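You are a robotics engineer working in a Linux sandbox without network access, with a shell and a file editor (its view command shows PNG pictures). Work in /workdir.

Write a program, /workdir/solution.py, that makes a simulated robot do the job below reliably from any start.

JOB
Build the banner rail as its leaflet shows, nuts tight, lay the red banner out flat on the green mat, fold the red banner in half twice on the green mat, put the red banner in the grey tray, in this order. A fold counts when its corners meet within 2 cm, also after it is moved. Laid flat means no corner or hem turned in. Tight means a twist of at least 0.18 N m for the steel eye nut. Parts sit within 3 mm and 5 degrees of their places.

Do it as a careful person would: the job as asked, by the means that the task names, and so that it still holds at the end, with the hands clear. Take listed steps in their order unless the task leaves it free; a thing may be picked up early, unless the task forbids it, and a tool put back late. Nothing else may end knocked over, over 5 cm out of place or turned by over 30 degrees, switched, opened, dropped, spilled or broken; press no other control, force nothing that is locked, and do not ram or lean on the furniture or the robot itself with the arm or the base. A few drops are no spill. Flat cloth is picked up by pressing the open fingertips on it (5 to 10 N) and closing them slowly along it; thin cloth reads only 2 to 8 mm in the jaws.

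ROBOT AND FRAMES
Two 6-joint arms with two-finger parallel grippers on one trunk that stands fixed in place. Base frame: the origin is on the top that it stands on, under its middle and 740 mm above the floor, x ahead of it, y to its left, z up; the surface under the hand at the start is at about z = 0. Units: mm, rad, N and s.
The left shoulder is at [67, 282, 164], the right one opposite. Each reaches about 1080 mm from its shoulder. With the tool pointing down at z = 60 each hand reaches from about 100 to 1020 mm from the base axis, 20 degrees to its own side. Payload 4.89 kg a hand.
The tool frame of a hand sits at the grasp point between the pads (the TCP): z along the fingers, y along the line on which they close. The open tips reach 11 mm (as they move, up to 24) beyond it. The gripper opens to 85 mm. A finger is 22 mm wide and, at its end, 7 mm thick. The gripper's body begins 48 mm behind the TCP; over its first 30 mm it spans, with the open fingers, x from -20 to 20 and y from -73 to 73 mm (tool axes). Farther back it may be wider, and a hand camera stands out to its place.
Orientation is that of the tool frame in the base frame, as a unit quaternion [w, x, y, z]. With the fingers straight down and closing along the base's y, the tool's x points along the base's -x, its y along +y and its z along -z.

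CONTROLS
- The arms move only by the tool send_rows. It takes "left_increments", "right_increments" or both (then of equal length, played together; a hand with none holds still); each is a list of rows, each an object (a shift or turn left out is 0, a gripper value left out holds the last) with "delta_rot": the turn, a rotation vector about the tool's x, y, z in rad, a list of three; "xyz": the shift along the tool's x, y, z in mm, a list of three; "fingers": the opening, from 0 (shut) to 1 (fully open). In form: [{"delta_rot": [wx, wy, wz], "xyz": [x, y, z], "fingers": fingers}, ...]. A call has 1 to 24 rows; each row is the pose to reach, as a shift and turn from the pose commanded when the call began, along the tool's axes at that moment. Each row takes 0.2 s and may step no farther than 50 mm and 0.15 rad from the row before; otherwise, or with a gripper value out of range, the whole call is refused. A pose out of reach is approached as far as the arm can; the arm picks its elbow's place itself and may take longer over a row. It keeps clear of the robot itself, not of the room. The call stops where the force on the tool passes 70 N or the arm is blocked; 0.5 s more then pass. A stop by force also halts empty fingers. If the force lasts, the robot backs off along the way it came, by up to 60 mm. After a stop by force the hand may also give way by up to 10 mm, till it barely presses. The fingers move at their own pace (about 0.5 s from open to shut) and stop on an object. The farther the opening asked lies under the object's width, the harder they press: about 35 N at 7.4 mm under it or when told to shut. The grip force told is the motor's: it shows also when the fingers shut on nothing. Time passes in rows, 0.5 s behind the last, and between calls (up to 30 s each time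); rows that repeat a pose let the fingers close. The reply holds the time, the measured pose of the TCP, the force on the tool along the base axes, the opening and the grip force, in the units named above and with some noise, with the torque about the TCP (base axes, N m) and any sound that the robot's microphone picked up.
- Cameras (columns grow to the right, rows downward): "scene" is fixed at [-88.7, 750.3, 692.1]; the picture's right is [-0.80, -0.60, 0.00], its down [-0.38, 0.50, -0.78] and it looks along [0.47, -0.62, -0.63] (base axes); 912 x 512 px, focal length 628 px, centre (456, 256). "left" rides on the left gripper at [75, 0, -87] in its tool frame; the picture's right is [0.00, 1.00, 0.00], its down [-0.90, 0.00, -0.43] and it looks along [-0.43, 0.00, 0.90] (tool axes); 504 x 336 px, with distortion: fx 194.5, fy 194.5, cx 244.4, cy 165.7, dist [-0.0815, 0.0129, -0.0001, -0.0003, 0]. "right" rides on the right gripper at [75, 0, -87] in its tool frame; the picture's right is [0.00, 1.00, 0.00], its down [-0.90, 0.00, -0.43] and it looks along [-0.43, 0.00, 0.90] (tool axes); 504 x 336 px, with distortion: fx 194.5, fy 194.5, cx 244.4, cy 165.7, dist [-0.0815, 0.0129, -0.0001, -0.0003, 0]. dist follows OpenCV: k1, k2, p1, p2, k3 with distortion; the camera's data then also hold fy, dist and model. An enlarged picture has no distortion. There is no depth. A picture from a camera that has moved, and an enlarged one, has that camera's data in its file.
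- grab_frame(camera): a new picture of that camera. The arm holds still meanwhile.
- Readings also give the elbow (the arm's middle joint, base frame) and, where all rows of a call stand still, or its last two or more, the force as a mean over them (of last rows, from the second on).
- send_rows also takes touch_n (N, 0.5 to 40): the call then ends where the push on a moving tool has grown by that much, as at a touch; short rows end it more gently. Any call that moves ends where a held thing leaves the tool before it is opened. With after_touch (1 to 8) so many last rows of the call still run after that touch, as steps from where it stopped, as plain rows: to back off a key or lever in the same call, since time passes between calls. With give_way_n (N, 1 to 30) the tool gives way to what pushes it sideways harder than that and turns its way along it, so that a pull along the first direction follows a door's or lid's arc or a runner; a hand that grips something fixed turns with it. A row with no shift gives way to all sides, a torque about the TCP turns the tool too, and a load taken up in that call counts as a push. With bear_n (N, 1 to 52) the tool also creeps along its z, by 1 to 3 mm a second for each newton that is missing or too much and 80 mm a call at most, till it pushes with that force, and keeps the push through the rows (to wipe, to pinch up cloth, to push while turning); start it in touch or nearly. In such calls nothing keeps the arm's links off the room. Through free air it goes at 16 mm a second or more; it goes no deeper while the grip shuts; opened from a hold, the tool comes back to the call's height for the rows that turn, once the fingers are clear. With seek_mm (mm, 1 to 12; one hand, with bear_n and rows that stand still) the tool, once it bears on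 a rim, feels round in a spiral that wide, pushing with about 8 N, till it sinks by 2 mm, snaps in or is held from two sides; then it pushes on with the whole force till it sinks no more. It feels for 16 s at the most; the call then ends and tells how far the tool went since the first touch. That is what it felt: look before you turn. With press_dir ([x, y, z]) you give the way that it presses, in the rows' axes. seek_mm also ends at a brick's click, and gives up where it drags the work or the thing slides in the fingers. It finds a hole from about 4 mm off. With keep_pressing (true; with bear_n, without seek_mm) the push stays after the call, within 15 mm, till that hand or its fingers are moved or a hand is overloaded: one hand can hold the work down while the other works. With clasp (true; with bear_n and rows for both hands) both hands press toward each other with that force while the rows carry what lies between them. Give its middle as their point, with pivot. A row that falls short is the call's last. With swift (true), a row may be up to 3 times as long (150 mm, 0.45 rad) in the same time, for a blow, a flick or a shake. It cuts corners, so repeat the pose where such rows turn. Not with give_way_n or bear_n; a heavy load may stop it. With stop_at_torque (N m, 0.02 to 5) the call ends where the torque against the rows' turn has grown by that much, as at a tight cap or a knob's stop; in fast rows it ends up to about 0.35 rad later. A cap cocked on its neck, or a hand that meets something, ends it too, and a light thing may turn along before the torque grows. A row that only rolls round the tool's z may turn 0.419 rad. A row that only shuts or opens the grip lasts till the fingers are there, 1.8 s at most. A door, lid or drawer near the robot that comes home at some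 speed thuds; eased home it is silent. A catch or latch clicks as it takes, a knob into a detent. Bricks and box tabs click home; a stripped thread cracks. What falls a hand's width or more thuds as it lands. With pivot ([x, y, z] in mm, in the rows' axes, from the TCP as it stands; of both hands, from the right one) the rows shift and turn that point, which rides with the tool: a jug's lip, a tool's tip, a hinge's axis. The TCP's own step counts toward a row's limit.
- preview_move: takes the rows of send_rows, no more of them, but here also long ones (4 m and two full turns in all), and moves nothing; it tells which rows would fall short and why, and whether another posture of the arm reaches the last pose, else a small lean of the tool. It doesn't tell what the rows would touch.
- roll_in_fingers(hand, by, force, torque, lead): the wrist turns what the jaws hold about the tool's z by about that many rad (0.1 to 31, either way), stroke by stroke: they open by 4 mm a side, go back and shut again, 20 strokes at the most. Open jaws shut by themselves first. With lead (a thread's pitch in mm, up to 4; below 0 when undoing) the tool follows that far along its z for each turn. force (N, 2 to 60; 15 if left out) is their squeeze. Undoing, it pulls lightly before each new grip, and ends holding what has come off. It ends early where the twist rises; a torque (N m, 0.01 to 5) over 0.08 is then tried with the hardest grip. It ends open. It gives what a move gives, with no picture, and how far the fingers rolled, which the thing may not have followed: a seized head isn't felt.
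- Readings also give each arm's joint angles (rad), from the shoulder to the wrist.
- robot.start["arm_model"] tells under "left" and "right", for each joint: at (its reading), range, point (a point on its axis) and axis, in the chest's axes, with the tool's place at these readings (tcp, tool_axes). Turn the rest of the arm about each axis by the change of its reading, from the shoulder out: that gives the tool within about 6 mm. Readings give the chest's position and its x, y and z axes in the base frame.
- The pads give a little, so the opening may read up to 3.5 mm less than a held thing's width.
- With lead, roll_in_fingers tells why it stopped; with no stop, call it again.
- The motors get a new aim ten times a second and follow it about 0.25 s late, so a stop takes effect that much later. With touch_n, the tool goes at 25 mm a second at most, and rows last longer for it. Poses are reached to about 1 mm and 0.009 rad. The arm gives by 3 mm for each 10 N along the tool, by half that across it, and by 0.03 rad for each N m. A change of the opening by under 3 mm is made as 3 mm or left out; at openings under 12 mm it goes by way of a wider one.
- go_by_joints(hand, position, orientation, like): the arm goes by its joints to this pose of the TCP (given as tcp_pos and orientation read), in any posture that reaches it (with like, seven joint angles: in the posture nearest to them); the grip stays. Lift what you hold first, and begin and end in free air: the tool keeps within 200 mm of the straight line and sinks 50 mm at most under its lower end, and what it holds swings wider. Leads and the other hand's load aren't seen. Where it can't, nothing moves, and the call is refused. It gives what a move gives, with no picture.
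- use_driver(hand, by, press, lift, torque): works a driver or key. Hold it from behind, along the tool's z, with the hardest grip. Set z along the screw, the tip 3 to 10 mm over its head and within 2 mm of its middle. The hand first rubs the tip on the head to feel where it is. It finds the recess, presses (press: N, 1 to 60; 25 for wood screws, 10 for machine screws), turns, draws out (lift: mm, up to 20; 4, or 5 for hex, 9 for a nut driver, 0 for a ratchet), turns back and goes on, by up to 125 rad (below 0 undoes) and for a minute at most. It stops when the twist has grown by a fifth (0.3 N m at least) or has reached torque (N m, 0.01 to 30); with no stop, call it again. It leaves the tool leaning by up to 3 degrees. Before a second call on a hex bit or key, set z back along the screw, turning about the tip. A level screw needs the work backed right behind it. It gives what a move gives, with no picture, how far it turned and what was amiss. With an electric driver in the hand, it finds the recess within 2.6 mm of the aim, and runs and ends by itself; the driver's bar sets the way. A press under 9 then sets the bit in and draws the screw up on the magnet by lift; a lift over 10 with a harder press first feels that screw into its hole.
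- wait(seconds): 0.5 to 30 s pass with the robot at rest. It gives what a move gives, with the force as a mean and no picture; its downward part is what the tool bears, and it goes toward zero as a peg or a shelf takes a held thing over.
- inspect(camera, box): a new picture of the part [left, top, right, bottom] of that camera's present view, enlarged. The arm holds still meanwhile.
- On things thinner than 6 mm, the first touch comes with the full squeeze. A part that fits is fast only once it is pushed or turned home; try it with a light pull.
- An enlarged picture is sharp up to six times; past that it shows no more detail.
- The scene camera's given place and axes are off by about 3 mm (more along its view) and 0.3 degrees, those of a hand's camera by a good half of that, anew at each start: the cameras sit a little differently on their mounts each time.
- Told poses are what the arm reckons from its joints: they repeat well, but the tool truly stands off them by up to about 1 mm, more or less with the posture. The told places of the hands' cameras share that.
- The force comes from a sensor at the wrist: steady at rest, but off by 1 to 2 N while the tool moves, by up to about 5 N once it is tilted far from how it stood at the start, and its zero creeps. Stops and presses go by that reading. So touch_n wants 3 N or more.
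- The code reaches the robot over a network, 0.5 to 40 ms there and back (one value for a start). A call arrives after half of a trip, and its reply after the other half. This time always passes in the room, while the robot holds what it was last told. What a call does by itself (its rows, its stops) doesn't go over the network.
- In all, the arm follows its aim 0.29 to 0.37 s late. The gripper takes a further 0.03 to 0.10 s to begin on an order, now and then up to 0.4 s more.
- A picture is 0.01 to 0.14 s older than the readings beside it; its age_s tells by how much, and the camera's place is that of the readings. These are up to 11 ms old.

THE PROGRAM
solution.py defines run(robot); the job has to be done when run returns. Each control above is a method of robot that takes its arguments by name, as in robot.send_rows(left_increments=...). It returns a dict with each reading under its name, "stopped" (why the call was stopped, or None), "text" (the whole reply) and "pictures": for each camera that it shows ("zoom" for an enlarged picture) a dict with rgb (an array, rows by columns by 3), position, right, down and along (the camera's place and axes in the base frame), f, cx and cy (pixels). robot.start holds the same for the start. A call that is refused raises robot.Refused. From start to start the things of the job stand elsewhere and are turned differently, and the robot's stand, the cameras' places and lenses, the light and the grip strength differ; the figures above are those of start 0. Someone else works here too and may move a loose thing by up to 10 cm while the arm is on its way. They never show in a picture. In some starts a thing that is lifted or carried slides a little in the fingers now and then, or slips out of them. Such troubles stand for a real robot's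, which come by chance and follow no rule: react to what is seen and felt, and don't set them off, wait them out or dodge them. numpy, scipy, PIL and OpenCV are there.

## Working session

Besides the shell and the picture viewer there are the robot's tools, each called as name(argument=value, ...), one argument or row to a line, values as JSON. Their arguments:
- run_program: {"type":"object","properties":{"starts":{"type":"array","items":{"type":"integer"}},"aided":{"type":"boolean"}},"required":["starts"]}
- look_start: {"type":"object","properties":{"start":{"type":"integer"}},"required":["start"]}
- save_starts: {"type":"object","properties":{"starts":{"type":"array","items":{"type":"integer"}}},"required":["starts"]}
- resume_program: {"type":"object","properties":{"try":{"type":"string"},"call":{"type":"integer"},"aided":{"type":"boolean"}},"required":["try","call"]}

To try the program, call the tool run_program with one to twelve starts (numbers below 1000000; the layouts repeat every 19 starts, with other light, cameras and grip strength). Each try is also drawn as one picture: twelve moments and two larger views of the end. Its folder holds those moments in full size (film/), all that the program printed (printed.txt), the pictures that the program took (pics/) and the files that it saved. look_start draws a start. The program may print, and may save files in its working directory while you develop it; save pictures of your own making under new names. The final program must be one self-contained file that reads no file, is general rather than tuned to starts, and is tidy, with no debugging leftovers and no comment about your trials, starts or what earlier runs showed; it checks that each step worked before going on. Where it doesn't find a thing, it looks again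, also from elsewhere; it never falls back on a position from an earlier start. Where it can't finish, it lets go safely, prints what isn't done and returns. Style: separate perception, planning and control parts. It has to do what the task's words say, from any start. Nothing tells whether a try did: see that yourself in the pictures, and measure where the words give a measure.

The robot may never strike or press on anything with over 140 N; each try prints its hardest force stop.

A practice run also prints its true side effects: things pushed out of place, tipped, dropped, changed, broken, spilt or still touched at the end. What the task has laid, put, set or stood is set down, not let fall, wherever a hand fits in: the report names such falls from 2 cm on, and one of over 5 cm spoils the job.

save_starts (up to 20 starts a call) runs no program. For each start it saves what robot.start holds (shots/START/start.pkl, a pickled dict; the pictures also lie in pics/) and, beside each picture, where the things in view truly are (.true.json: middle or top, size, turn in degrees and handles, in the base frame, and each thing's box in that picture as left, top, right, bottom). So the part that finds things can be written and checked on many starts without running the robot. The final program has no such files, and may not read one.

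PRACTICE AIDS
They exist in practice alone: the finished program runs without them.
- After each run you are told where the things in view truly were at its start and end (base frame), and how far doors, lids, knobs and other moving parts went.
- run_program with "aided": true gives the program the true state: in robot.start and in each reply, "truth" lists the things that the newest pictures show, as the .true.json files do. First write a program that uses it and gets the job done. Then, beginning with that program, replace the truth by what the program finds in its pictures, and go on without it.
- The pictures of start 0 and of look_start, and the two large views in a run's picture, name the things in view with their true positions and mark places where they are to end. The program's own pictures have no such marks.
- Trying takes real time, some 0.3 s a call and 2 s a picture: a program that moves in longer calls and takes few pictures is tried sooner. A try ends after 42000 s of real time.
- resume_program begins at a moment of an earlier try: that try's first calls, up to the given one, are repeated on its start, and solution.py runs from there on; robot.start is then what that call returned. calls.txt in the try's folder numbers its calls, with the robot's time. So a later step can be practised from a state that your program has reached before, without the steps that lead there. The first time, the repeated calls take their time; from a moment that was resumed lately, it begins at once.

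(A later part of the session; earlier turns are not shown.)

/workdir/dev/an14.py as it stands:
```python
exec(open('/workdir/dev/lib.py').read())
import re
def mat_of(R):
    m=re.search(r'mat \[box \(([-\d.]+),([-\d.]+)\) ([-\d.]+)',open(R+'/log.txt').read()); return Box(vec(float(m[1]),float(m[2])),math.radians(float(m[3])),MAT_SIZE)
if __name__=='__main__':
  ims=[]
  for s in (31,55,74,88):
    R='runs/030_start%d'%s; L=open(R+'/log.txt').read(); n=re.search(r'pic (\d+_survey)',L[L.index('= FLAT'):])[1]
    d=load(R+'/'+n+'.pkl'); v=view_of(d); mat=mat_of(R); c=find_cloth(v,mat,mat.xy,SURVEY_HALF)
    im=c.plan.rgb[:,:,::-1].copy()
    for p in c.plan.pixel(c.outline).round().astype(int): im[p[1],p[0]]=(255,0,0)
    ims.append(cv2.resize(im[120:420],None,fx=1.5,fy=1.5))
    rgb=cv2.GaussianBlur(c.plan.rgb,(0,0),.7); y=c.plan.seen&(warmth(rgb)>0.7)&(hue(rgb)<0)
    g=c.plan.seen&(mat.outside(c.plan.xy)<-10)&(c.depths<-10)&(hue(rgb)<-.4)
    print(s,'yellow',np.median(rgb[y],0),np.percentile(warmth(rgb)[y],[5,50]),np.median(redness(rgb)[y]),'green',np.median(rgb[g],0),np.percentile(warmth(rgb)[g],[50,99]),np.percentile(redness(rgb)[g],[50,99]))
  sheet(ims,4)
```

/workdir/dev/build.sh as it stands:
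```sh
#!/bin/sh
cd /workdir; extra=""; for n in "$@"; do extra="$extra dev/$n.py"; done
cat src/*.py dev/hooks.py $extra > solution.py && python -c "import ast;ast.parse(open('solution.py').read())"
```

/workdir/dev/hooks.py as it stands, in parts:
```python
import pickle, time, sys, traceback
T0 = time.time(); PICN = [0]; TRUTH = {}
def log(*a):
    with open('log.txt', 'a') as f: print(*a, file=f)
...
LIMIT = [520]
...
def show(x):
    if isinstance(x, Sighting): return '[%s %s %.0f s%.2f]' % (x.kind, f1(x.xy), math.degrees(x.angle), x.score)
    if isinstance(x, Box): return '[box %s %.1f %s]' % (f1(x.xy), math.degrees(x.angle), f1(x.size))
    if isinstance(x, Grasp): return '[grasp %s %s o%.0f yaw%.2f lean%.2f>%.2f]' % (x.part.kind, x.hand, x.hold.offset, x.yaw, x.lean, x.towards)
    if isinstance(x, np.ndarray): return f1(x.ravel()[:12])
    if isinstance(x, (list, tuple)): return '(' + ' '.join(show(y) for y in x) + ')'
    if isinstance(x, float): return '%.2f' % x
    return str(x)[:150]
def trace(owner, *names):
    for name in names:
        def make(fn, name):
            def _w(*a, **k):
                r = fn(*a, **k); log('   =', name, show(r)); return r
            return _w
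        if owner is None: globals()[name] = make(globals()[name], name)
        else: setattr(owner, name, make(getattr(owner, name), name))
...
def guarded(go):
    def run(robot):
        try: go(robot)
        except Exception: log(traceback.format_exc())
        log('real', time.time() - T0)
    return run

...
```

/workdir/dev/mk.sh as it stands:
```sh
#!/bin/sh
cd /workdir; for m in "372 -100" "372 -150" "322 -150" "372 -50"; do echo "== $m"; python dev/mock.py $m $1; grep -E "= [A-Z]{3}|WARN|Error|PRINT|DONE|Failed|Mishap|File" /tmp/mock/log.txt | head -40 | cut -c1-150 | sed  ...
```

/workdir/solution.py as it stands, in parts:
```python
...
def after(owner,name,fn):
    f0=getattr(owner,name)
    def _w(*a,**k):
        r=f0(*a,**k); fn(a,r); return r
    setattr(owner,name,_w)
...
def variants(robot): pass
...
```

```bash
cd /workdir && python dev/an14.py >/dev/null; dev/build.sh f2; dev/mk.sh 0 | sed "s/WARN {'near': ([6-9][0-9][^}]*)}|//g; s/WARN {'near': (1[0-9][0-9][^}]*)}|//g; s/  */ /g" | cut -c1-700; python dev/mock.py 372 -100 5; grep -v WARN /tmp/mock/log.txt | cut -c1-170 | head -90
```

```text
== 372 -100
 0.17|COR|OPP|NONXT| 0.32|COR|OPP|NXT0| 1.00| 1.00|SCR| 0.91|STR| 1.00|FLAT| 0.51|FOLD2| 0.25|STOW|END/S-1|DONE|
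== 372 -150
 0.17|COR|OPP|NONXT| 0.32|COR|OPP|NXT0| 1.00| 1.00|SCR| 0.91|STR| 1.00|FLAT| 0.51|FOLD2| WARN {'near': (68, 0, [517, -100, 28, 336, -125, 28]), 'left reach': 0}| 0.25|STOW|END/S-1|DONE|
== 322 -150
 0.17|COR|OPP|NONXT| 0.32|COR|OPP|NXT0| 1.00| 1.00|SCR| 0.91|STR| 1.00|FLAT| 0.51|FOLD2| WARN {'near': (57, 3, [474, -146, 53, 293, -169, 55])}| WARN {'near': (52, 0, [475, -132, 143, 293, -169, 131])}| 0.25|STOW|END/S-1|DONE|
== 372 -50
 0.17|COR|OPP|NONXT| 0.32|COR|OPP|NXT0| 1.00| 1.00|SCR| 0.91|STR| 1.00|FLAT| 0.51|FOLD2| 0.25|STOW|END/S-1|DONE|
1   pic 001___init__
2   pic 002___init__
3 1.3 go<run  l(400.0,400.0,330.0) F(0.0,0.0,0.0) T0.00 j0.00 w85.0 r(345.1,0.4,440.0) F(0.0,0.0,0.0) T0.00 j0.00 w85.0 
4   pic 003_go
mat [box (373.0,-101.0) 90.0 (560.0,340.0)] tray [box (422.0,-585.4) -6.0 (322.0,222.0)]
5 2.4 look_over<survey  l(403.0,339.0,280.0) F(0.0,0.0,0.0) T0.00 j0.00 w44.0 r(352.9,-100.7,370.0) F(0.0,0.0,0.0) T0.00 j0.00 w44.0 
6   pic 004_survey
   = STEP survey area 1.00
   = sheet sides (433.5,274.5,433.5,274.5) gaps (1.7,1.7,1.6,1.5) dents (1.5,0.0,0.0,0.4) skew 0 (517.0,158.5) (242.5,158.5) (242.5,-275.0) (517.0,-275.0)
7 4.9 come_over<wipe  l(445.3,88.3,105.4) F(0.0,0.0,0.0) T0.00 j0.00 w20.0 r(484.3,-242.1,103.0) F(0.0,0.0,0.0) T0.00 j0.00 w20.0 
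8   pic 005_expect_unmoved
9 7.0 wipe<wipe_tips  l(507.1,150.1,33.4) F(0.0,0.0,0.0) T0.00 j0.00 w0.0 r(519.7,-277.5,31.0) F(0.0,0.0,0.0) T0.00 j0.00 w0.0 
10 8.5 press<wipe bear_n=8 l(510.5,153.5,24.3) F(0.0,0.0,0.0) T0.00 j0.00 w0.0 r(519.7,-277.5,27.0) F(0.0,0.0,0.0) T0.00 j0.00 w0.0 
11 9.4 wipe<wipe_tips  l(510.5,153.5,74.3) F(0.0,0.0,0.0) T0.00 j0.00 w30.0 r(519.5,-277.4,77.0) F(0.0,0.0,0.0) T0.00 j0.00 w30.0 
12 11.3 come_over<wipe  l(312.7,88.3,105.4) F(0.0,0.0,0.0) T0.00 j0.00 w20.0 r(292.6,-224.7,104.9) F(0.0,0.0,0.0) T0.00 j0.00 w20.0 
13 13.4 wipe<wipe_tips  l(250.9,150.1,33.4) F(0.0,0.0,0.0) T0.00 j0.00 w0.0 r(244.8,-272.5,32.9) F(0.0,0.0,0.0) T0.00 j0.00 w0.0 
14 14.9 press<wipe bear_n=8 l(247.5,153.5,24.3) F(0.0,0.0,0.0) T0.00 j0.00 w0.0 r(243.6,-273.7,26.3) F(0.0,0.0,0.0) T0.00 j0.00 w0.0 
15 15.8 wipe<wipe_tips  l(247.5,153.5,74.3) F(0.0,0.0,0.0) T0.00 j0.00 w30.0 r(243.6,-273.6,76.3) F(0.0,0.0,0.0) T0.00 j0.00 w30.0 
16 17.3 look_over<survey  l(403.0,339.0,280.0) F(0.0,0.0,0.0) T0.00 j0.00 w44.0 r(353.0,-101.0,370.0) F(0.0,0.0,0.0) T0.00 j0.00 w44.0 
17   pic 006_survey
   = STEP survey area 1.00
   = sheet sides (433.5,272.3,433.5,274.9) gaps (1.3,1.5,1.5,2.4) dents (1.4,0.0,0.0,0.6) skew 1 (514.8,158.5) (242.5,158.5) (242.5,-275.0) (517.4,-275.0)
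   = FLAT
   = pinch [l (506.1,-58.3) in-90 yaw-0.00] [r (252.5,-58.3) in90 yaw-0.00]
18 19.2 come_over<come_down  l(515.9,-58.3,100.5) F(0.0,0.0,0.0) T0.00 j0.00 w50.0 r(242.7,-58.2,100.5) F(0.0,0.0,0.0) T0.00 j0.00 w50.0 
19   pic 007_expect_unmoved
20 20.3 come_down<pinch  l(508.9,-58.3,30.5) F(0.0,0.0,0.0) T0.00 j0.00 w50.0 r(249.7,-58.2,30.5) F(0.0,0.0,0.0) T0.00 j0.00 w50.0 
21 22.6 press<pinch bear_n=7 l(508.5,-58.3,26.9) F(0.0,0.0,0.0) T0.00 j0.00 w3.4 r(250.1,-58.2,26.9) F(0.0,0.0,0.0) T0.00 j0.00 w3.4 
22 23.5 rise<pinch  l(508.5,-58.3,51.9) F(0.0,0.0,0.0) T0.00 j0.00 w3.4 r(250.1,-58.2,51.9) F(0.0,0.0,0.0) T0.00 j0.00 w3.4 
23 28.8 carry<drape  l(477.2,72.5,31.7) F(0.0,0.0,0.0) T0.00 j0.00 w3.4 r(218.8,72.5,31.7) F(0.0,0.0,0.0) T0.00 j0.00 w3.4 
24 30.3 draw_off<drape  l(477.2,107.3,97.3) F(0.0,0.0,0.0) T0.00 j0.00 w18.0 r(218.8,107.3,97.3) F(0.0,0.0,0.0) T0.00 j0.00 w18.0 
25 32.2 look_over<survey  l(403.0,339.0,280.0) F(0.0,0.0,0.0) T0.00 j0.00 w44.0 r(313.0,-291.0,254.0) F(0.0,0.0,0.0) T0.00 j0.00 w44.0 
26 33.5 look_over<survey  l(403.0,339.0,280.0) F(0.0,0.0,0.0) T0.00 j0.00 w44.0 r(353.0,-101.0,370.0) F(0.0,0.0,0.0) T0.00 j0.00 w44.0 
27   pic 008_survey
   = STEP survey area 0.51
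   = sheet sides (217.5,274.5,217.5,274.5) gaps (2.4,2.6,2.3,1.7) dents (0.0,0.5,0.0,0.0) skew 0 (511.0,73.0) (236.5,73.0) (236.5,-144.5) (511.0,-144.5)
   = FOLD2
28 35.4 come_over<take_both_layers  l(373.7,73.5,94.4) F(0.0,0.0,0.0) T0.00 j0.00 w78.0 r(373.7,-126.9,90.5) F(0.0,0.0,0.0) T0.00 j0.00 w78.0 
29   pic 009_expect_unmoved
30 36.5 take_both_layers<second_fold  l(373.7,60.2,28.4) F(0.0,0.0,0.0) T0.00 j0.00 w78.0 r(373.7,-124.8,49.5) F(0.0,0.0,0.0) T0.00 j0.00 w85.0 
31 39.4 press<take_both_layers bear_n=7 l(373.7,59.8,26.5) F(0.0,0.0,0.0) T0.00 j0.00 w3.4 
32 40.3 take_both_layers<second_fold  l(373.7,59.8,40.5) F(0.0,0.0,0.0) T0.00 j0.00 w3.4 r(373.7,-123.6,24.5) F(0.0,0.0,0.0) T0.00 j0.00 w85.0 
33 43.2 press<take_both_layers bear_n=7 r(373.7,-123.7,27.0) F(0.0,0.0,0.0) T0.00 j0.00 w30.0 
34 43.9 take_both_layers<second_fold  r(373.7,-123.7,40.0) F(0.0,0.0,0.0) T0.00 j0.00 w34.0 
35 45.4 take_both_layers<second_fold  r(373.7,-123.7,40.0) F(0.0,0.0,0.0) T0.00 j0.00 w3.4 
36 46.1 take_both_layers<second_fold  r(373.7,-123.7,40.0) F(0.0,0.0,0.0) T0.00 j0.00 w3.4 
37 47.0 rise<take_both_layers  l(373.7,59.8,60.5) F(0.0,0.0,0.0) T0.00 j0.00 w3.4 r(373.7,-123.7,60.0) F(0.0,0.0,0.0) T0.00 j0.00 w3.4 
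38 52.3 carry<drape  l(511.7,-3.9,57.9) F(0.0,0.0,0.0) T0.00 j0.00 w3.4 r(329.9,-28.8,58.3) F(0.0,0.0,0.0) T0.00 j0.00 w3.4 
39 53.2 carry<drape  l(517.9,-50.2,28.4) F(0.0,0.0,0.0) T0.00 j0.00 w3.4 r(336.2,-75.1,28.7) F(0.0,0.0,0.0) T0.00 j0.00 w3.4 
40 54.9 draw_off<drape  l(524.1,-96.2,103.2) F(0.0,0.0,0.0) T0.00 j0.00 w18.0 r(342.4,-121.1,103.5) F(0.0,0.0,0.0) T0.00 j0.00 w18.0 
41 56.8 look_over<survey  l(403.0,339.0,280.0) F(0.0,0.0,0.0) T0.00 j0.00 w44.0 r(313.0,-291.0,254.0) F(0.0,0.0,0.0) T0.00 j0.00 w44.0 
42 58.1 look_over<survey  l(403.0,339.0,280.0) F(0.0,0.0,0.0) T0.00 j0.00 w44.0 r(353.0,-101.0,370.0) F(0.0,0.0,0.0) T0.00 j0.00 w44.0 
43   pic 010_survey
   = STEP survey area 0.25
   = sheet sides (136.5,217.5,136.5,217.5) gaps (1.6,1.6,1.6,1.5) dents (0.0,0.0,0.0,0.0) skew 0 (530.5,86.5) (313.0,86.5) (313.0,-50.0) (530.5,-50.0)
   = STOW
44 60.0 look_over<find_tray  l(403.0,339.0,280.0) F(0.0,0.0,0.0) T0.00 j0.00 w44.0 r(462.0,-585.4,340.0) F(0.0,0.0,0.0) T0.00 j0.00 w44.0 
45   pic 011_find_tray
   = pinch [r (421.7,-35.0) in90 yaw0.00]
46 62.3 come_over<come_down  l(403.0,339.0,280.0) F(0.0,0.0,0.0) T0.00 j0.00 w56.0 r(421.7,-35.0,98.4) F(0.0,0.0,0.0) T0.00 j0.00 w56.0 
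47   pic 012_expect_unmoved
48 63.4 come_down<pinch  r(421.7,-35.0,36.4) F(0.0,0.0,0.0) T0.00 j0.00 w56.0 
49 66.7 press<pinch bear_n=7 r(421.7,3.0,27.0) F(0.0,0.0,0.0) T0.00 j0.00 w3.4 
50 67.6 rise<pinch  r(421.7,3.0,52.0) F(0.0,0.0,0.0) T0.00 j0.00 w3.4 
51 71.1 carry<stow  r(440.1,-424.4,86.0) F(0.0,0.0,0.0) T0.00 j0.00 w3.4 
52   pic 013_stow
53 74.0 carry<stow  r(418.6,-631.7,40.0) F(0.0,0.0,0.0) T0.00 j0.00 w3.4 
54 75.5 draw_off<stow  r(416.5,-651.6,108.0) F(0.0,0.0,0.0) T0.00 j0.00 w18.0 
55 76.8 look_over<survey  l(403.0,339.0,280.0) F(0.0,0.0,0.0) T0.00 j0.00 w44.0 r(473.3,-587.0,300.0) F(0.0,0.0,0.0) T0.00 j0.00 w44.0 
56   pic 014_survey
   = END/S-1
   = sheet sides (214.5,133.6,214.5,134.3) gaps (2.4,1.8,2.3,1.6) dents (1.3,0.0,1.5,0.0) skew 0 (531.5,-648.6) (531.5,-515.0) (317.0,-514.6) (317.0,-649.0)
DONE
real 1.2712433338165283
```

View /workdir/view/a.png

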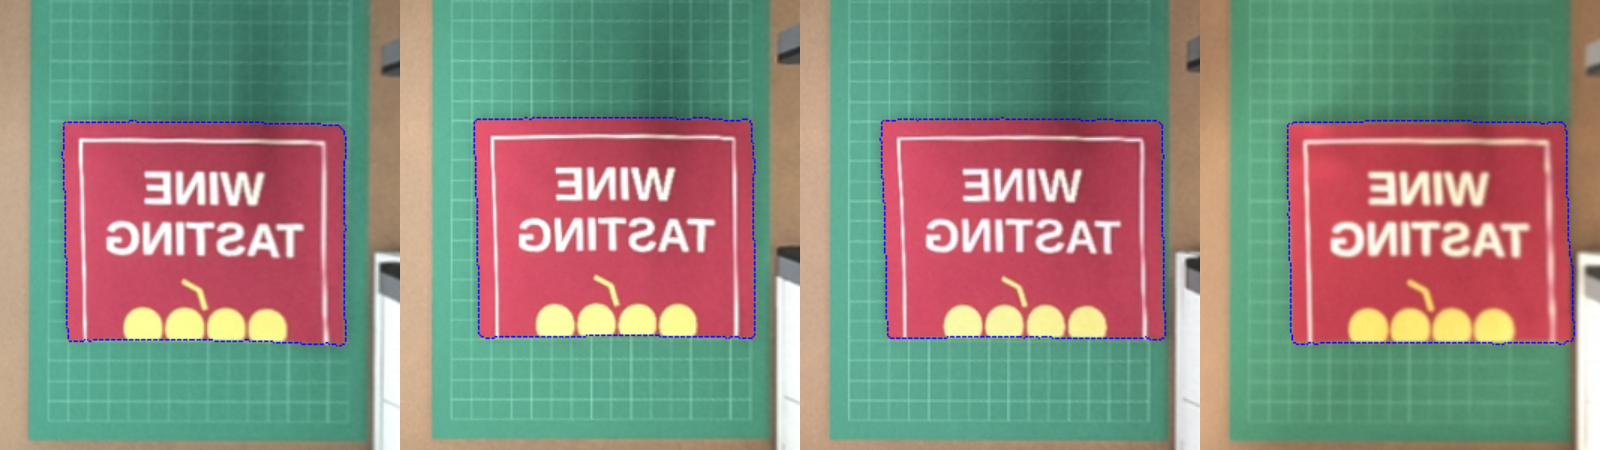

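```bash
cd /workdir && cat dev/r1.py; cat dev/sc.py; cat dev/st.py; cat src/60_rail.py
```

```text
trace(None,'fit_part','find_bar','find_mat','find_leaflet','calibrate_mount')
trace(Bench,'choose_grasp','lower')
trace(Scene,'free_spot')
trace(RailBuilder,'fit_strip','fit_spacer','fit_nut','look_at_stud','measure_strip')
def go(robot):
    arms=Arms(robot); eyes=Eyes(arms); scene=Scene(); bench=Bench(arms,eyes,scene)
    bench.overview(); RailBuilder(arms,eyes,scene,bench).build(); log('DONE')
    arms.travel({'right':(at_height(scene.rail.xy,220),tool(math.pi/2))},200); eyes.area('right',scene.rail.xy,vec(160,60),40); truths('rail','strip','spacer','nut')
run=guarded(go)
import sys,glob,re
for R in sorted(glob.glob('/workdir/runs/%s_start*'%sys.argv[1]),key=lambda r:int(r.split('start')[1])):
    try: L=open(R+'/log.txt').read().splitlines()
    except Exception: continue
    out=[];t='0';n='0'
    for l in L:
        m=re.match(r'(\d+) ([\d.]+) ',l)
        if m: n,t=m.groups()
        if l.startswith('   = STEP survey'): out.append('#%s@%s:%s'%(n,t.split('.')[0],l.split()[-1]))
        elif re.match(r'   = [A-Z]{3}',l): out.append(l[5:])
        elif 'PRINT' in l: out.append('{%s:%s}'%(n,l.split('PRINT ')[1].replace('trying again: ','').replace('the ','')[:32]))
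        elif 'STOP' in l and 'touch' not in l: out.append('STOP'+n)
        elif l.startswith(('DONE','real')): out.append(l[:9])
        elif re.match(r'[\w.]*(Error|Failed|Mishap|Refused)\b',l): out.append('!!'+n+' '+l[:110])
    print(R.split('start')[1],' '.join(out))
import sys,glob,re
for R in sorted(glob.glob('/workdir/runs/%s_start*'%sys.argv[1]),key=lambda r:int(r.split('start')[1])):
    try: L=open(R+'/log.txt').read().splitlines()
    except Exception: continue
    out=[];t='0';n='0'
    for l in L:
        m=re.match(r'(\d+) ([\d.]+) ',l)
        if m: n,t=m.groups()
        if re.match(r'   = (fit_strip|fit_spacer|fit_nut|STEP)',l): out.append(l.split()[1].replace('fit_','')+'@'+t.split('.')[0])
        elif 'PRINT' in l: out.append('{%s:%s}'%(n,l.split('PRINT ')[1].replace('trying again: ','')[:60]))
        elif l.startswith(('DONE','real')): out.append(l[:9])
        elif re.match(r'[\w.]*(Error|Failed|Mishap|Refused)\b',l): out.append('!!'+n+' '+l[:150])
    print(R.split('start')[1],' '.join(out))

# ======================================================================================
# Control: handling the parts of the kit
# ======================================================================================

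LEFT_PARK = (at_height(ARM_BASE["left"] + 480 * direction(2.25), 350), tool(2.25))
RIGHT_STANDBY = (vec(380, -330, 300), tool(0))
OVERVIEW = (vec(345, 0, 440), tool(0))
# Poses from which the table is searched, each with the areas (middle, half size) enlarged from there.
SEARCHES = (
    ((vec(450, 170, 360), tool(0)), ((380, 350, 105, 210), (560, 350, 105, 210), (430, -30, 160, 200))),
    ((vec(230, 170, 360), tool(math.pi, -0.15)), ((210, 350, 105, 210), (30, 300, 105, 200), (140, -30, 160, 200))),
    ((vec(330, 260, 300), tool(math.pi / 2, -0.15)), ((160, 400, 180, 130), (480, 400, 180, 130), (330, 200, 250, 100))),
    ((vec(400, -300, 360), tool(0)), ((380, -300, 170, 250), (380, -600, 170, 150))),
)


class Bench:
    """Finds, takes and sets down the parts of the kit, and keeps the idle arm out of the way."""

    def __init__(self, arms, eyes, scene):
        self.arms, self.eyes, self.scene = arms, eyes, scene
        self.held = None

    def clear_for(self, hand):
        idle = other(hand)
        pose = LEFT_PARK if idle == "left" else RIGHT_STANDBY
        if norm(self.arms.position(idle) - pose[0]) > 30:
            self.arms.travel({idle: pose}, 200)

    def reach(self, hand, position, axes, clearance=140.0, **options):
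        self.arms.travel({hand: (position, axes)}, clearance, **options)

    def overview(self):
        for shift in (vec(0, 0, 0), vec(40, -120, 30), vec(-40, 60, 30)):
            self.arms.travel({"left": LEFT_PARK, "right": (OVERVIEW[0] + shift, OVERVIEW[1])},
                             340 if self.scene.mat is None else 200)
            view = self.eyes.whole("right")
            mat = find_mat([view])
            if mat:
                self.scene.overview, self.scene.mat = view, mat
                self.scene.leaflet = self.arms.leaflet = find_leaflet(view, mat)
                self.scene.tray = find_tray(view, beside(mat), vec(260, 200))
                return
        raise Failed("the green mat was not found")

    def search(self, enough, strip_is_loose=False):
        """Looks over the table, pose by pose, until enough() holds."""
        scene, views = self.scene, []
        self.clear_for("right")
        scene.parts = []
        for pose, areas in SEARCHES:
            self.arms.travel({"right": pose}, 200)
            new = [(self.eyes.area("right", vec(x, y), vec(dx, dy)), vec(x, y), vec(dx, dy)) for x, y, dx, dy in areas]
            views += [view for view, _, _ in new]
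            if strip_is_loose:
                scene.rail = find_bar(views, RAIL_TOP, RAIL_SIZE, True) or scene.rail
                strip = find_bar(views, STRIP_THICKNESS, STRIP_SIZE, False)
                scene.strip = strip and Sighting(strip.xy, strip.angle, 1.0, "strip", scene.floor_at(strip.xy))
            covered = [Box(box.xy, box.angle, box.size + 14) for box in scene.covered()]
            for view, centre, half in new:
                for xy in find_specks(view, centre, half + 25, covered, scene.posts):
                    if all(norm(xy - part.xy) > 25 for part in scene.parts):
                        part = fit_part(self.eyes.spot("right", at_height(xy, 10), 40), xy, scene.floor_at(xy))
                        if part and scene.rail_is_clear_of(part):
                            scene.note(part)
            if len(views) > 3 * strip_is_loose and enough():
                return True
        return False

    def calibrate(self):
        """Measures how the right camera sits on its hand, by turning it over the mat's grid."""
        for _ in range(2):
            spot, pictures = at_height(self.scene.free_spot((60, 60)).xy, MAT_TOP), []
            for roll, height, aside in ((-2.3, 80, 0), (-0.75, 45, 0), (0.8, 80, 0), (2.35, 45, 0), (2.35, 170, 60)):
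                yaw = arm_heading("right", spot) + roll
                self.reach("right", spot + at_height(direction(yaw) * aside, height), tool(yaw), 0 if pictures else 200)
                pictures.append(self.eyes.spot("right", spot, 30).picture)
            mount, disagreement = calibrate_mount(pictures, spot)
            if disagreement < 0.8:
                self.eyes.mount["right"] = mount
                return
            self.overview()

    def look_down(self, point, radius):
        """A picture from close above with the right hand, which leans where it cannot stand upright."""
        self.clear_for("right")
        yaw = heading(point[:2] - ARM_BASE["right"])
        for yaw, pitch in ((0.0, 0.0), (yaw, -0.3), (yaw, -0.6)):
            axes = tool(yaw, pitch)
            position = point + at_height(direction(yaw) * 20, 0) - 75 * axes[:, 2]
            if reach_margin("right", position, axes) > 5 and norm(position[:2] - ARM_BASE["left"]) > 190:
                break
        self.reach("right", position, axes, 120)
        return self.eyes.spot("right", point, radius)

    def choose_grasp(self, part):
        for grasp in grasp_options(part, self.scene)[:60]:
            route = self.arms.route(grasp.hand, (grasp.hover, grasp.axes), 140.0)
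            self.clear_for(grasp.hand)
            if self.arms.can_follow(grasp.hand, route[1:] + [(grasp.position, grasp.axes)]):
                return grasp
        self.scene.forget(part.xy)
        raise Mishap(f"no hand reaches the {part.kind}")

    def check_from_hover(self, grasp):
        """The part as seen from above the grasp."""
        part = grasp.part
        view = self.eyes.spot(grasp.hand, at_height(part.xy, part.floor + 10), 38)
        if part.kind == "strip":
            seen = fit_outline(view, strip_sides(part.floor), part.xy, 6, part.angle + vec(-0.03, 0, 0.03))
            aside = abs((seen.xy - part.xy) @ across(direction(part.angle)))
            seen = part if seen.score > 0.3 and aside < (1.5 if grasp.is_plain() else 6) else None
        else:
            self.scene.forget(part.xy)
            seen = fit_part(view, part.xy, part.floor)
            if seen:
                self.scene.note(seen)
        if seen is None:
            self.scene.parts = []
            raise Mishap(f"the {part.kind} is no longer where it was seen")
        return seen

    def take(self, part):
        """Grips and lifts a part; returns the grasp."""
        for _ in range(3):
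            grasp = self.choose_grasp(part)
            self.reach(grasp.hand, grasp.hover, grasp.axes, opening=grasp.hold.opening)
            seen = self.check_from_hover(grasp)
            if seen.kind == part.kind and norm(seen.xy - part.xy) < 10 and (
                    part.kind == "flat spacer" or abs(math.sin(seen.angle - part.angle)) < 0.35):
                return self.grip(grasp.renewed(seen))
            part = seen
        raise Mishap(f"the {part.kind} looks different at each look")

    def grip(self, grasp):
        arms, hand = self.arms, grasp.hand
        arms.move(hand, grasp.position - 36 * grasp.axes[:, 2], grasp.axes)
        arms.move(hand, grasp.position, grasp.axes, touch_n=8)
        if norm(arms.position(hand) - grasp.position) < 3:
            arms.move(hand, opening=0)
            if self.holds(grasp):
                grasp.position, grasp.axes = arms.position(hand), arms.axes(hand)
                self.held = grasp
                self.scene.forget(grasp.part.xy)
                arms.move(hand, grasp.position + 8 * UP - 25 * grasp.axes[:, 2], step=20)
                self.expect_held()
                return grasp
        self.scene.missed.append(grasp)
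        self.let_go(hand, grasp.hold.opening + 4)
        raise Mishap(f"the fingers missed the {grasp.part.kind}")

    def holds(self, grasp):
        return -3.6 < self.arms.width(grasp.hand) - grasp.hold.width < 1.5

    def expect_held(self):
        if not self.holds(self.held):
            raise Mishap(f"the {self.held.part.kind} slipped")

    def lower(self, hand, position, touch_n=5.0):
        """Goes straight down to a touch, a little past the position at most; returns how far above it ended."""
        self.arms.move(hand, position - 3 * UP, touch_n=touch_n)
        return self.arms.position(hand)[2] - position[2]

    def let_go(self, hand, opening):
        self.arms.move(hand, opening=opening)
        self.arms.shift(hand, -50 * self.arms.axes(hand)[:, 2])
        if self.held and self.held.hand == hand:
            self.held = None

    def set_aside(self):
        """Puts the held part on a bare spot of the mat, turned so that the right hand takes it easily."""
        grasp = self.held
        part, hand = grasp.part, grasp.hand
        spot = self.scene.free_spot(STRIP_SIZE + 20 if part.kind == "strip" else (70, 70))
        turns = np.arange(0, 6, math.pi / 3) if part.kind == "flat spacer" else spot.angle - part.angle + vec(0, math.pi)
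        poses = []
        for turned in turns:
            axes = turn(UP * turned) @ (leaned(grasp.axes, grasp.towards, -0.9) if part.kind == "tipped spacer" else grasp.axes)
            offset = axes @ grasp.axes.T @ (grasp.position - at_height(part.xy, part.floor + 7))
            position = at_height(spot.xy, MAT_TOP + 7) + offset
            cramped = max(0.0, 30 - reach_margin(hand, position, axes))
            poses.append((abs(wrist_roll(hand, position, axes)) + cramped, turned, position, axes))
        _, turned, position, axes = min(poses, key=lambda pose: pose[0])
        self.clear_for(hand)
        self.reach(hand, position + 16 * UP, axes, 130 if self.scene.posts else 95, step=60)
        self.expect_held()
        self.lower(hand, position - 5 * UP, 4.0)
        placed = Sighting(spot.xy, part.angle + turned, 1.0, part.kind.replace("tipped", "flat"), MAT_TOP)
        if part.kind == "strip":
            self.scene.strip = placed
        else:
            self.scene.note(placed)
        self.let_go(hand, grasp.hold.opening + 6)

    def stand_up(self):
        """Hands a lying nut to the left hand, which holds it by its eye and stands it on the mat."""
        arms, grasp, part = self.arms, self.held, self.held.part
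        foot, axis, _ = part_frame(part.kind, part.xy, part.angle, part.floor)
        eye_in_hand = grasp.axes.T @ (foot + EYE_HEIGHT * axis - grasp.position) * (1, 0, 1)
        axis_in_hand = unit(grasp.axes.T @ axis * (1, 0, 1))
        spot = self.scene.free_spot((70, 70)).xy
        side = 1 if axis_in_hand[0] < 0 else -1
        giving = tool(side * math.pi / 2, -side * 0.93)
        axis = giving @ axis_in_hand
        taking = np.c_[-1 * vec(1, 0, 0), np.cross(axis, vec(1, 0, 0)), -axis]
        meeting = at_height(spot, 150)
        self.reach("right", meeting - giving @ eye_in_hand, giving, 140, step=70)
        self.expect_held()
        arms.travel({"left": (meeting + 75 * axis, taking)}, 300, opening=26)
        arms.move("left", arms.position("right") + arms.axes("right") @ eye_in_hand + 16 * axis, taking, step=25)
        arms.move("left", opening=0)
        taken = Grasp(Sighting(spot, 0.0, 1.0, "standing nut", MAT_TOP), HOLDS["standing nut"][0], "left", 0.0)
        if not self.holds(taken):
            self.let_go("left", 30)
            raise Mishap("the left hand missed the nut's eye")
        self.let_go("right", 40)
        self.held = taken
        arms.move("right", at_height(spot + vec(0, -260), 220), tool(side * math.pi / 2, -side * 0.3), step=70, swing=0.2)
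        arms.move("left", taken.position + 12 * UP, taken.axes, step=35)
        self.expect_held()
        self.lower("left", taken.position - 10 * UP, 4.0)
        self.scene.note(taken.part)
        self.let_go("left", 26)

    def recover(self):
        """After a mishap: sets down what is still held, and forgets places that may have changed."""
        arms, grasp = self.arms, self.held
        if grasp and self.holds(grasp):
            try:
                self.set_aside()
            except Mishap:
                self.lower(grasp.hand, at_height(arms.position(grasp.hand), 26), 4.0)
        if self.held:
            self.let_go(grasp.hand, grasp.hold.opening + 6)
            self.scene.parts = []


# ======================================================================================
# Control: building the rail
# ======================================================================================

STRIP_TOP = RAIL_TOP + STRIP_THICKNESS
WRIST_RANGE = 2.85
THREAD_OVERRUN = 0.28  # the thread takes whole half turns and this much more; the eyes end along the rail
THREAD_PITCH, SNUG_TORQUE, TIGHT_TORQUE = 1.0, 0.13, 0.33


class RailBuilder:
    """Puts the strip, the spacers and the eye nuts on the rail's studs, as the leaflet shows."""

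    def __init__(self, arms, eyes, scene, bench):
        self.arms, self.eyes, self.scene, self.bench = arms, eyes, scene, bench
        self.studs, self.home = [], []

    def build(self):
        self.find_kit()
        self.bench.calibrate()
        self.achieve(self.fit_strip, "the strip is not on the rail")
        for index in range(2):
            self.achieve(lambda: self.fit_spacer(index), "a spacer is not on its stud")
        for index in range(2):
            self.achieve(lambda: self.fit_nut(index), "an eye nut is not tight")

    def achieve(self, step, complaint):
        """Repeats a step until it ends without a mishap."""
        for _ in range(8):
            try:
                return step()
            except Mishap as mishap:
                print("trying again:", mishap)
                self.bench.recover()
        raise Failed(complaint)

    def find_kit(self):
        if not self.bench.search(lambda: self.scene.rail and self.scene.strip, strip_is_loose=True):
            raise Failed("the rail and its strip were not both found")

    def look_at_stud(self, xy, foot):
        """Where the stud near xy stands, and whether the strip and a spacer are on it."""
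        view = self.bench.look_down(at_height(xy, STUD_TOP - 10), 32)
        seen = fit_outline(view, stud(foot), xy, 9, blur=0.6)
        if seen.score < 0.25:
            raise Mishap("a stud was not seen")
        _, bar = shade_round(view, at_height(seen.xy + 22 * unit(self.scene.rail.xy - xy), STRIP_TOP), 4.0)
        return seen.xy, bar < 0.22, is_white(view, Sighting(seen.xy, 0.0, 1.0, "flat spacer", STRIP_TOP))

    def measure_rail(self, foot):
        """Measures both studs; tells whether the strip lies on them."""
        looks = [self.look_at_stud(self.scene.rail.point(s * STUD_OFFSET), foot) for s in (-1, 1)]
        span = looks[1][0] - looks[0][0]
        if abs(norm(span) - 2 * STUD_OFFSET) > 2:
            raise Mishap("the studs were not seen clearly")
        self.studs = [look[0] for look in looks]
        self.home = self.home or list(self.studs)
        self.scene.rail = Box(np.mean(self.studs, 0), heading(span), RAIL_SIZE)
        return all(look[1] for look in looks)

    def measure_strip(self):
        strip, holes = self.scene.strip, []
        for angle in (strip.angle, strip.angle + math.pi):
            hole = at_height(strip.xy + STUD_OFFSET * direction(angle), strip.floor + STRIP_THICKNESS)
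            view = self.bench.look_down(hole, 43)
            holes.append(fit_outline(view, strip_end(strip.floor), hole[:2], 9, angle + vec(-0.04, 0, 0.04), 0.6))
        span = holes[0].xy - holes[1].xy
        if min(hole.score for hole in holes) < 0.25 or abs(norm(span) - 2 * STUD_OFFSET) > 2.5:
            raise Mishap("the strip's holes were not seen")
        return Sighting((holes[0].xy + holes[1].xy) / 2, heading(span), 1.0, "strip", strip.floor)

    def fit_strip(self):
        bench, scene = self.bench, self.scene
        try:
            if not bench.choose_grasp(scene.strip).is_plain():
                bench.take(scene.strip)
                bench.set_aside()
            self.measure_rail(RAIL_TOP)
            grasp = bench.take(self.measure_strip())
            self.thread_on(scene.rail.xy, RAIL_TOP, wrap(scene.rail.angle - grasp.part.angle, math.pi))
            bench.let_go("right", grasp.hold.opening)
            if not self.measure_rail(STRIP_TOP):
                raise Mishap("the strip is not seen on the rail")
        except Mishap:
            bench.recover()
            self.find_kit()
            raise
        scene.strip = None

    def thread_on(self, xy, seat, turned):
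        """Lowers the held part, turned by this angle, over the studs until its underside is at the seat."""
        arms, bench, grasp = self.arms, self.bench, self.bench.held
        offset = grasp.axes.T @ (at_height(grasp.part.xy, grasp.part.floor) - grasp.position) * (1, 0, 1)
        axes = turn(UP * turned) @ grasp.axes
        seated = at_height(xy, seat) - axes @ offset
        above = seated + (STUD_TOP + 3 - seat) * UP
        bench.reach("right", above + 8 * UP, axes, above[2] + (40 if self.scene.posts else 15), step=60)
        arms.move("right", above, axes, step=12)
        bench.expect_held()
        if bench.lower("right", seated) > 1.3 and bench.holds(grasp):
            arms.roll("right", 0, 1, bear_n=8, seek_mm=3)
        if not bench.holds(grasp) or not -4 < arms.position("right")[2] - seated[2] < 2.2:
            arms.move("right", at_height(arms.position("right"), above[2] + 10), step=15)
            raise Mishap(f"the {grasp.part.kind} did not go on")

    def fetch(self, kind, lying):
        """Gets a part of this kind into the right hand, upright; returns the grasp."""
        bench, scene = self.bench, self.scene

        def wanted():
            return [part for part in scene.parts if part.kind in (kind, lying)]

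        for _ in range(4):
            if not wanted() and not bench.search(wanted):
                raise Failed(f"no {kind.split()[1]} was found")
            grasp = bench.take(min(wanted(), key=lambda part: norm(part.xy - scene.mat.xy) - 1000 * (part.kind == kind)))
            if grasp.is_plain() and grasp.part.kind == kind:
                return grasp
            if grasp.is_plain() and grasp.part.kind == "lying nut":
                bench.stand_up()
            else:
                bench.set_aside()
        raise Mishap(f"no {kind} is in the hand")

    def fit_spacer(self, index):
        grasp = self.fetch("flat spacer", "tipped spacer")
        self.thread_on(self.studs[index], STRIP_TOP, -grasp.yaw)
        self.bench.let_go("right", grasp.hold.opening)
        self.studs[index], _, has_spacer = self.look_at_stud(self.studs[index], STRIP_TOP + SPACER_HEIGHT)
        if not has_spacer:
            raise Mishap("the spacer is not seen on its stud")

    def fit_nut(self, index):
        seat = STRIP_TOP + SPACER_HEIGHT
        if self.scene.posts:
            self.studs[index] = self.look_at_stud(self.studs[index], seat)[0]
        grasp = self.fetch("standing nut", "lying nut")
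        wound = arm_heading("right", at_height(self.studs[index], 90)) + WRIST_RANGE
        yaw = wound - (wound - self.scene.rail.angle - THREAD_OVERRUN) % math.pi
        self.thread_on(self.studs[index], STUD_TOP - 2.2, yaw - grasp.yaw)
        self.screw_down(self.home[index])
        self.scene.posts.append(at_height(self.home[index], seat + EYE_HEIGHT + EYE_RADIUS + EYE_WIRE))

    def screw_down(self, home):
        """Starts the thread under a light push, then turns the nut half a turn at a time until it is tight."""
        arms = self.arms
        arms.roll("right", 0, 1, bear_n=6)
        height, turned = arms.position("right")[2], WRIST_RANGE - arms.joints("right")[-1]
        arms.roll("right", turned, 0.39, bear_n=6)
        for _ in range(18):
            if not self.regrip(home, height - THREAD_PITCH * turned / (2 * math.pi)):
                break
            rest, start = arms.state["right_ft_torque"][2], arms.joints("right")[-1]
            snug = arms.roll("right", math.pi, 0.4, bear_n=4, stop_at_torque=SNUG_TORQUE)["stopped"]
            if snug and self.tighten(rest):
                self.bench.let_go("right", 40)
                if turned < 3 * 2 * math.pi:
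                    raise Failed("an eye nut jammed before it was down")
                return
            turned += arms.joints("right")[-1] - start
        self.bench.let_go("right", 40)
        raise Mishap("the nut did not come tight")

    def regrip(self, xy, height):
        """Lets the nut's eye go, turns back by half a turn and takes it again."""
        position, axes = at_height(xy, height), leveled(self.arms.aim["right"][1])
        stages = [(position, axes, None), (None, None, 40)]
        stages += [(None, axes @ turn(UP * -math.pi * k / 2)) for k in (1, 2)] + [(None, None, 0)]
        self.arms.follow([{"right": stage} for stage in stages], swing=0.42)
        return self.bench.holds(self.bench.held)

    def tighten(self, rest):
        """Turns on slowly; tells whether the full twist was reached before the wrist ran out of room."""
        arms = self.arms
        while arms.joints("right")[-1] < 2.9:
            twist = arms.state["right_ft_torque"][2] - rest
            if twist < -0.06:
                arms.roll("right", 0.07, 0.04)
            elif twist > TIGHT_TORQUE - 0.04 or arms.roll("right", min(0.7, 3.0 - arms.joints("right")[-1]), 0.03,
                                                         stop_at_torque=TIGHT_TORQUE - twist)["stopped"]:
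                return True
        return False
```

```bash
cd /workdir && grep -q REAL_RUN dev/hooks.py || sed -i 's/^T0 = time.time(); PICN/REAL_RUN = run\nT0 = time.time(); PICN/' dev/hooks.py; cat > dev/f4.py <<'E'
# full job with logs (after f2)
trace(None,'fit_part','find_bar','find_mat','find_leaflet','calibrate_mount')
trace(Bench,'choose_grasp','lower')
trace(RailBuilder,'fit_strip','fit_spacer','fit_nut','look_at_stud','measure_strip')
def _rail_done(a,r):
    sc=a[0].scene; log('mat',show(sc.mat),'tray',show(sc.tray)); log('   = RAIL'); LIMIT[0]=a[0].arms.state['time_s']+CLOTH_TIME[0]
CLOTH_TIME=[270]
after(RailBuilder,'build',_rail_done)
def go(robot):
    variants(robot); REAL_RUN(robot); log('DONE')
LIMIT[0]=620
run=guarded(go)
E
dev/build.sh f2 f4 && python -c "
import solution" && echo ok
```

```text
ok
```

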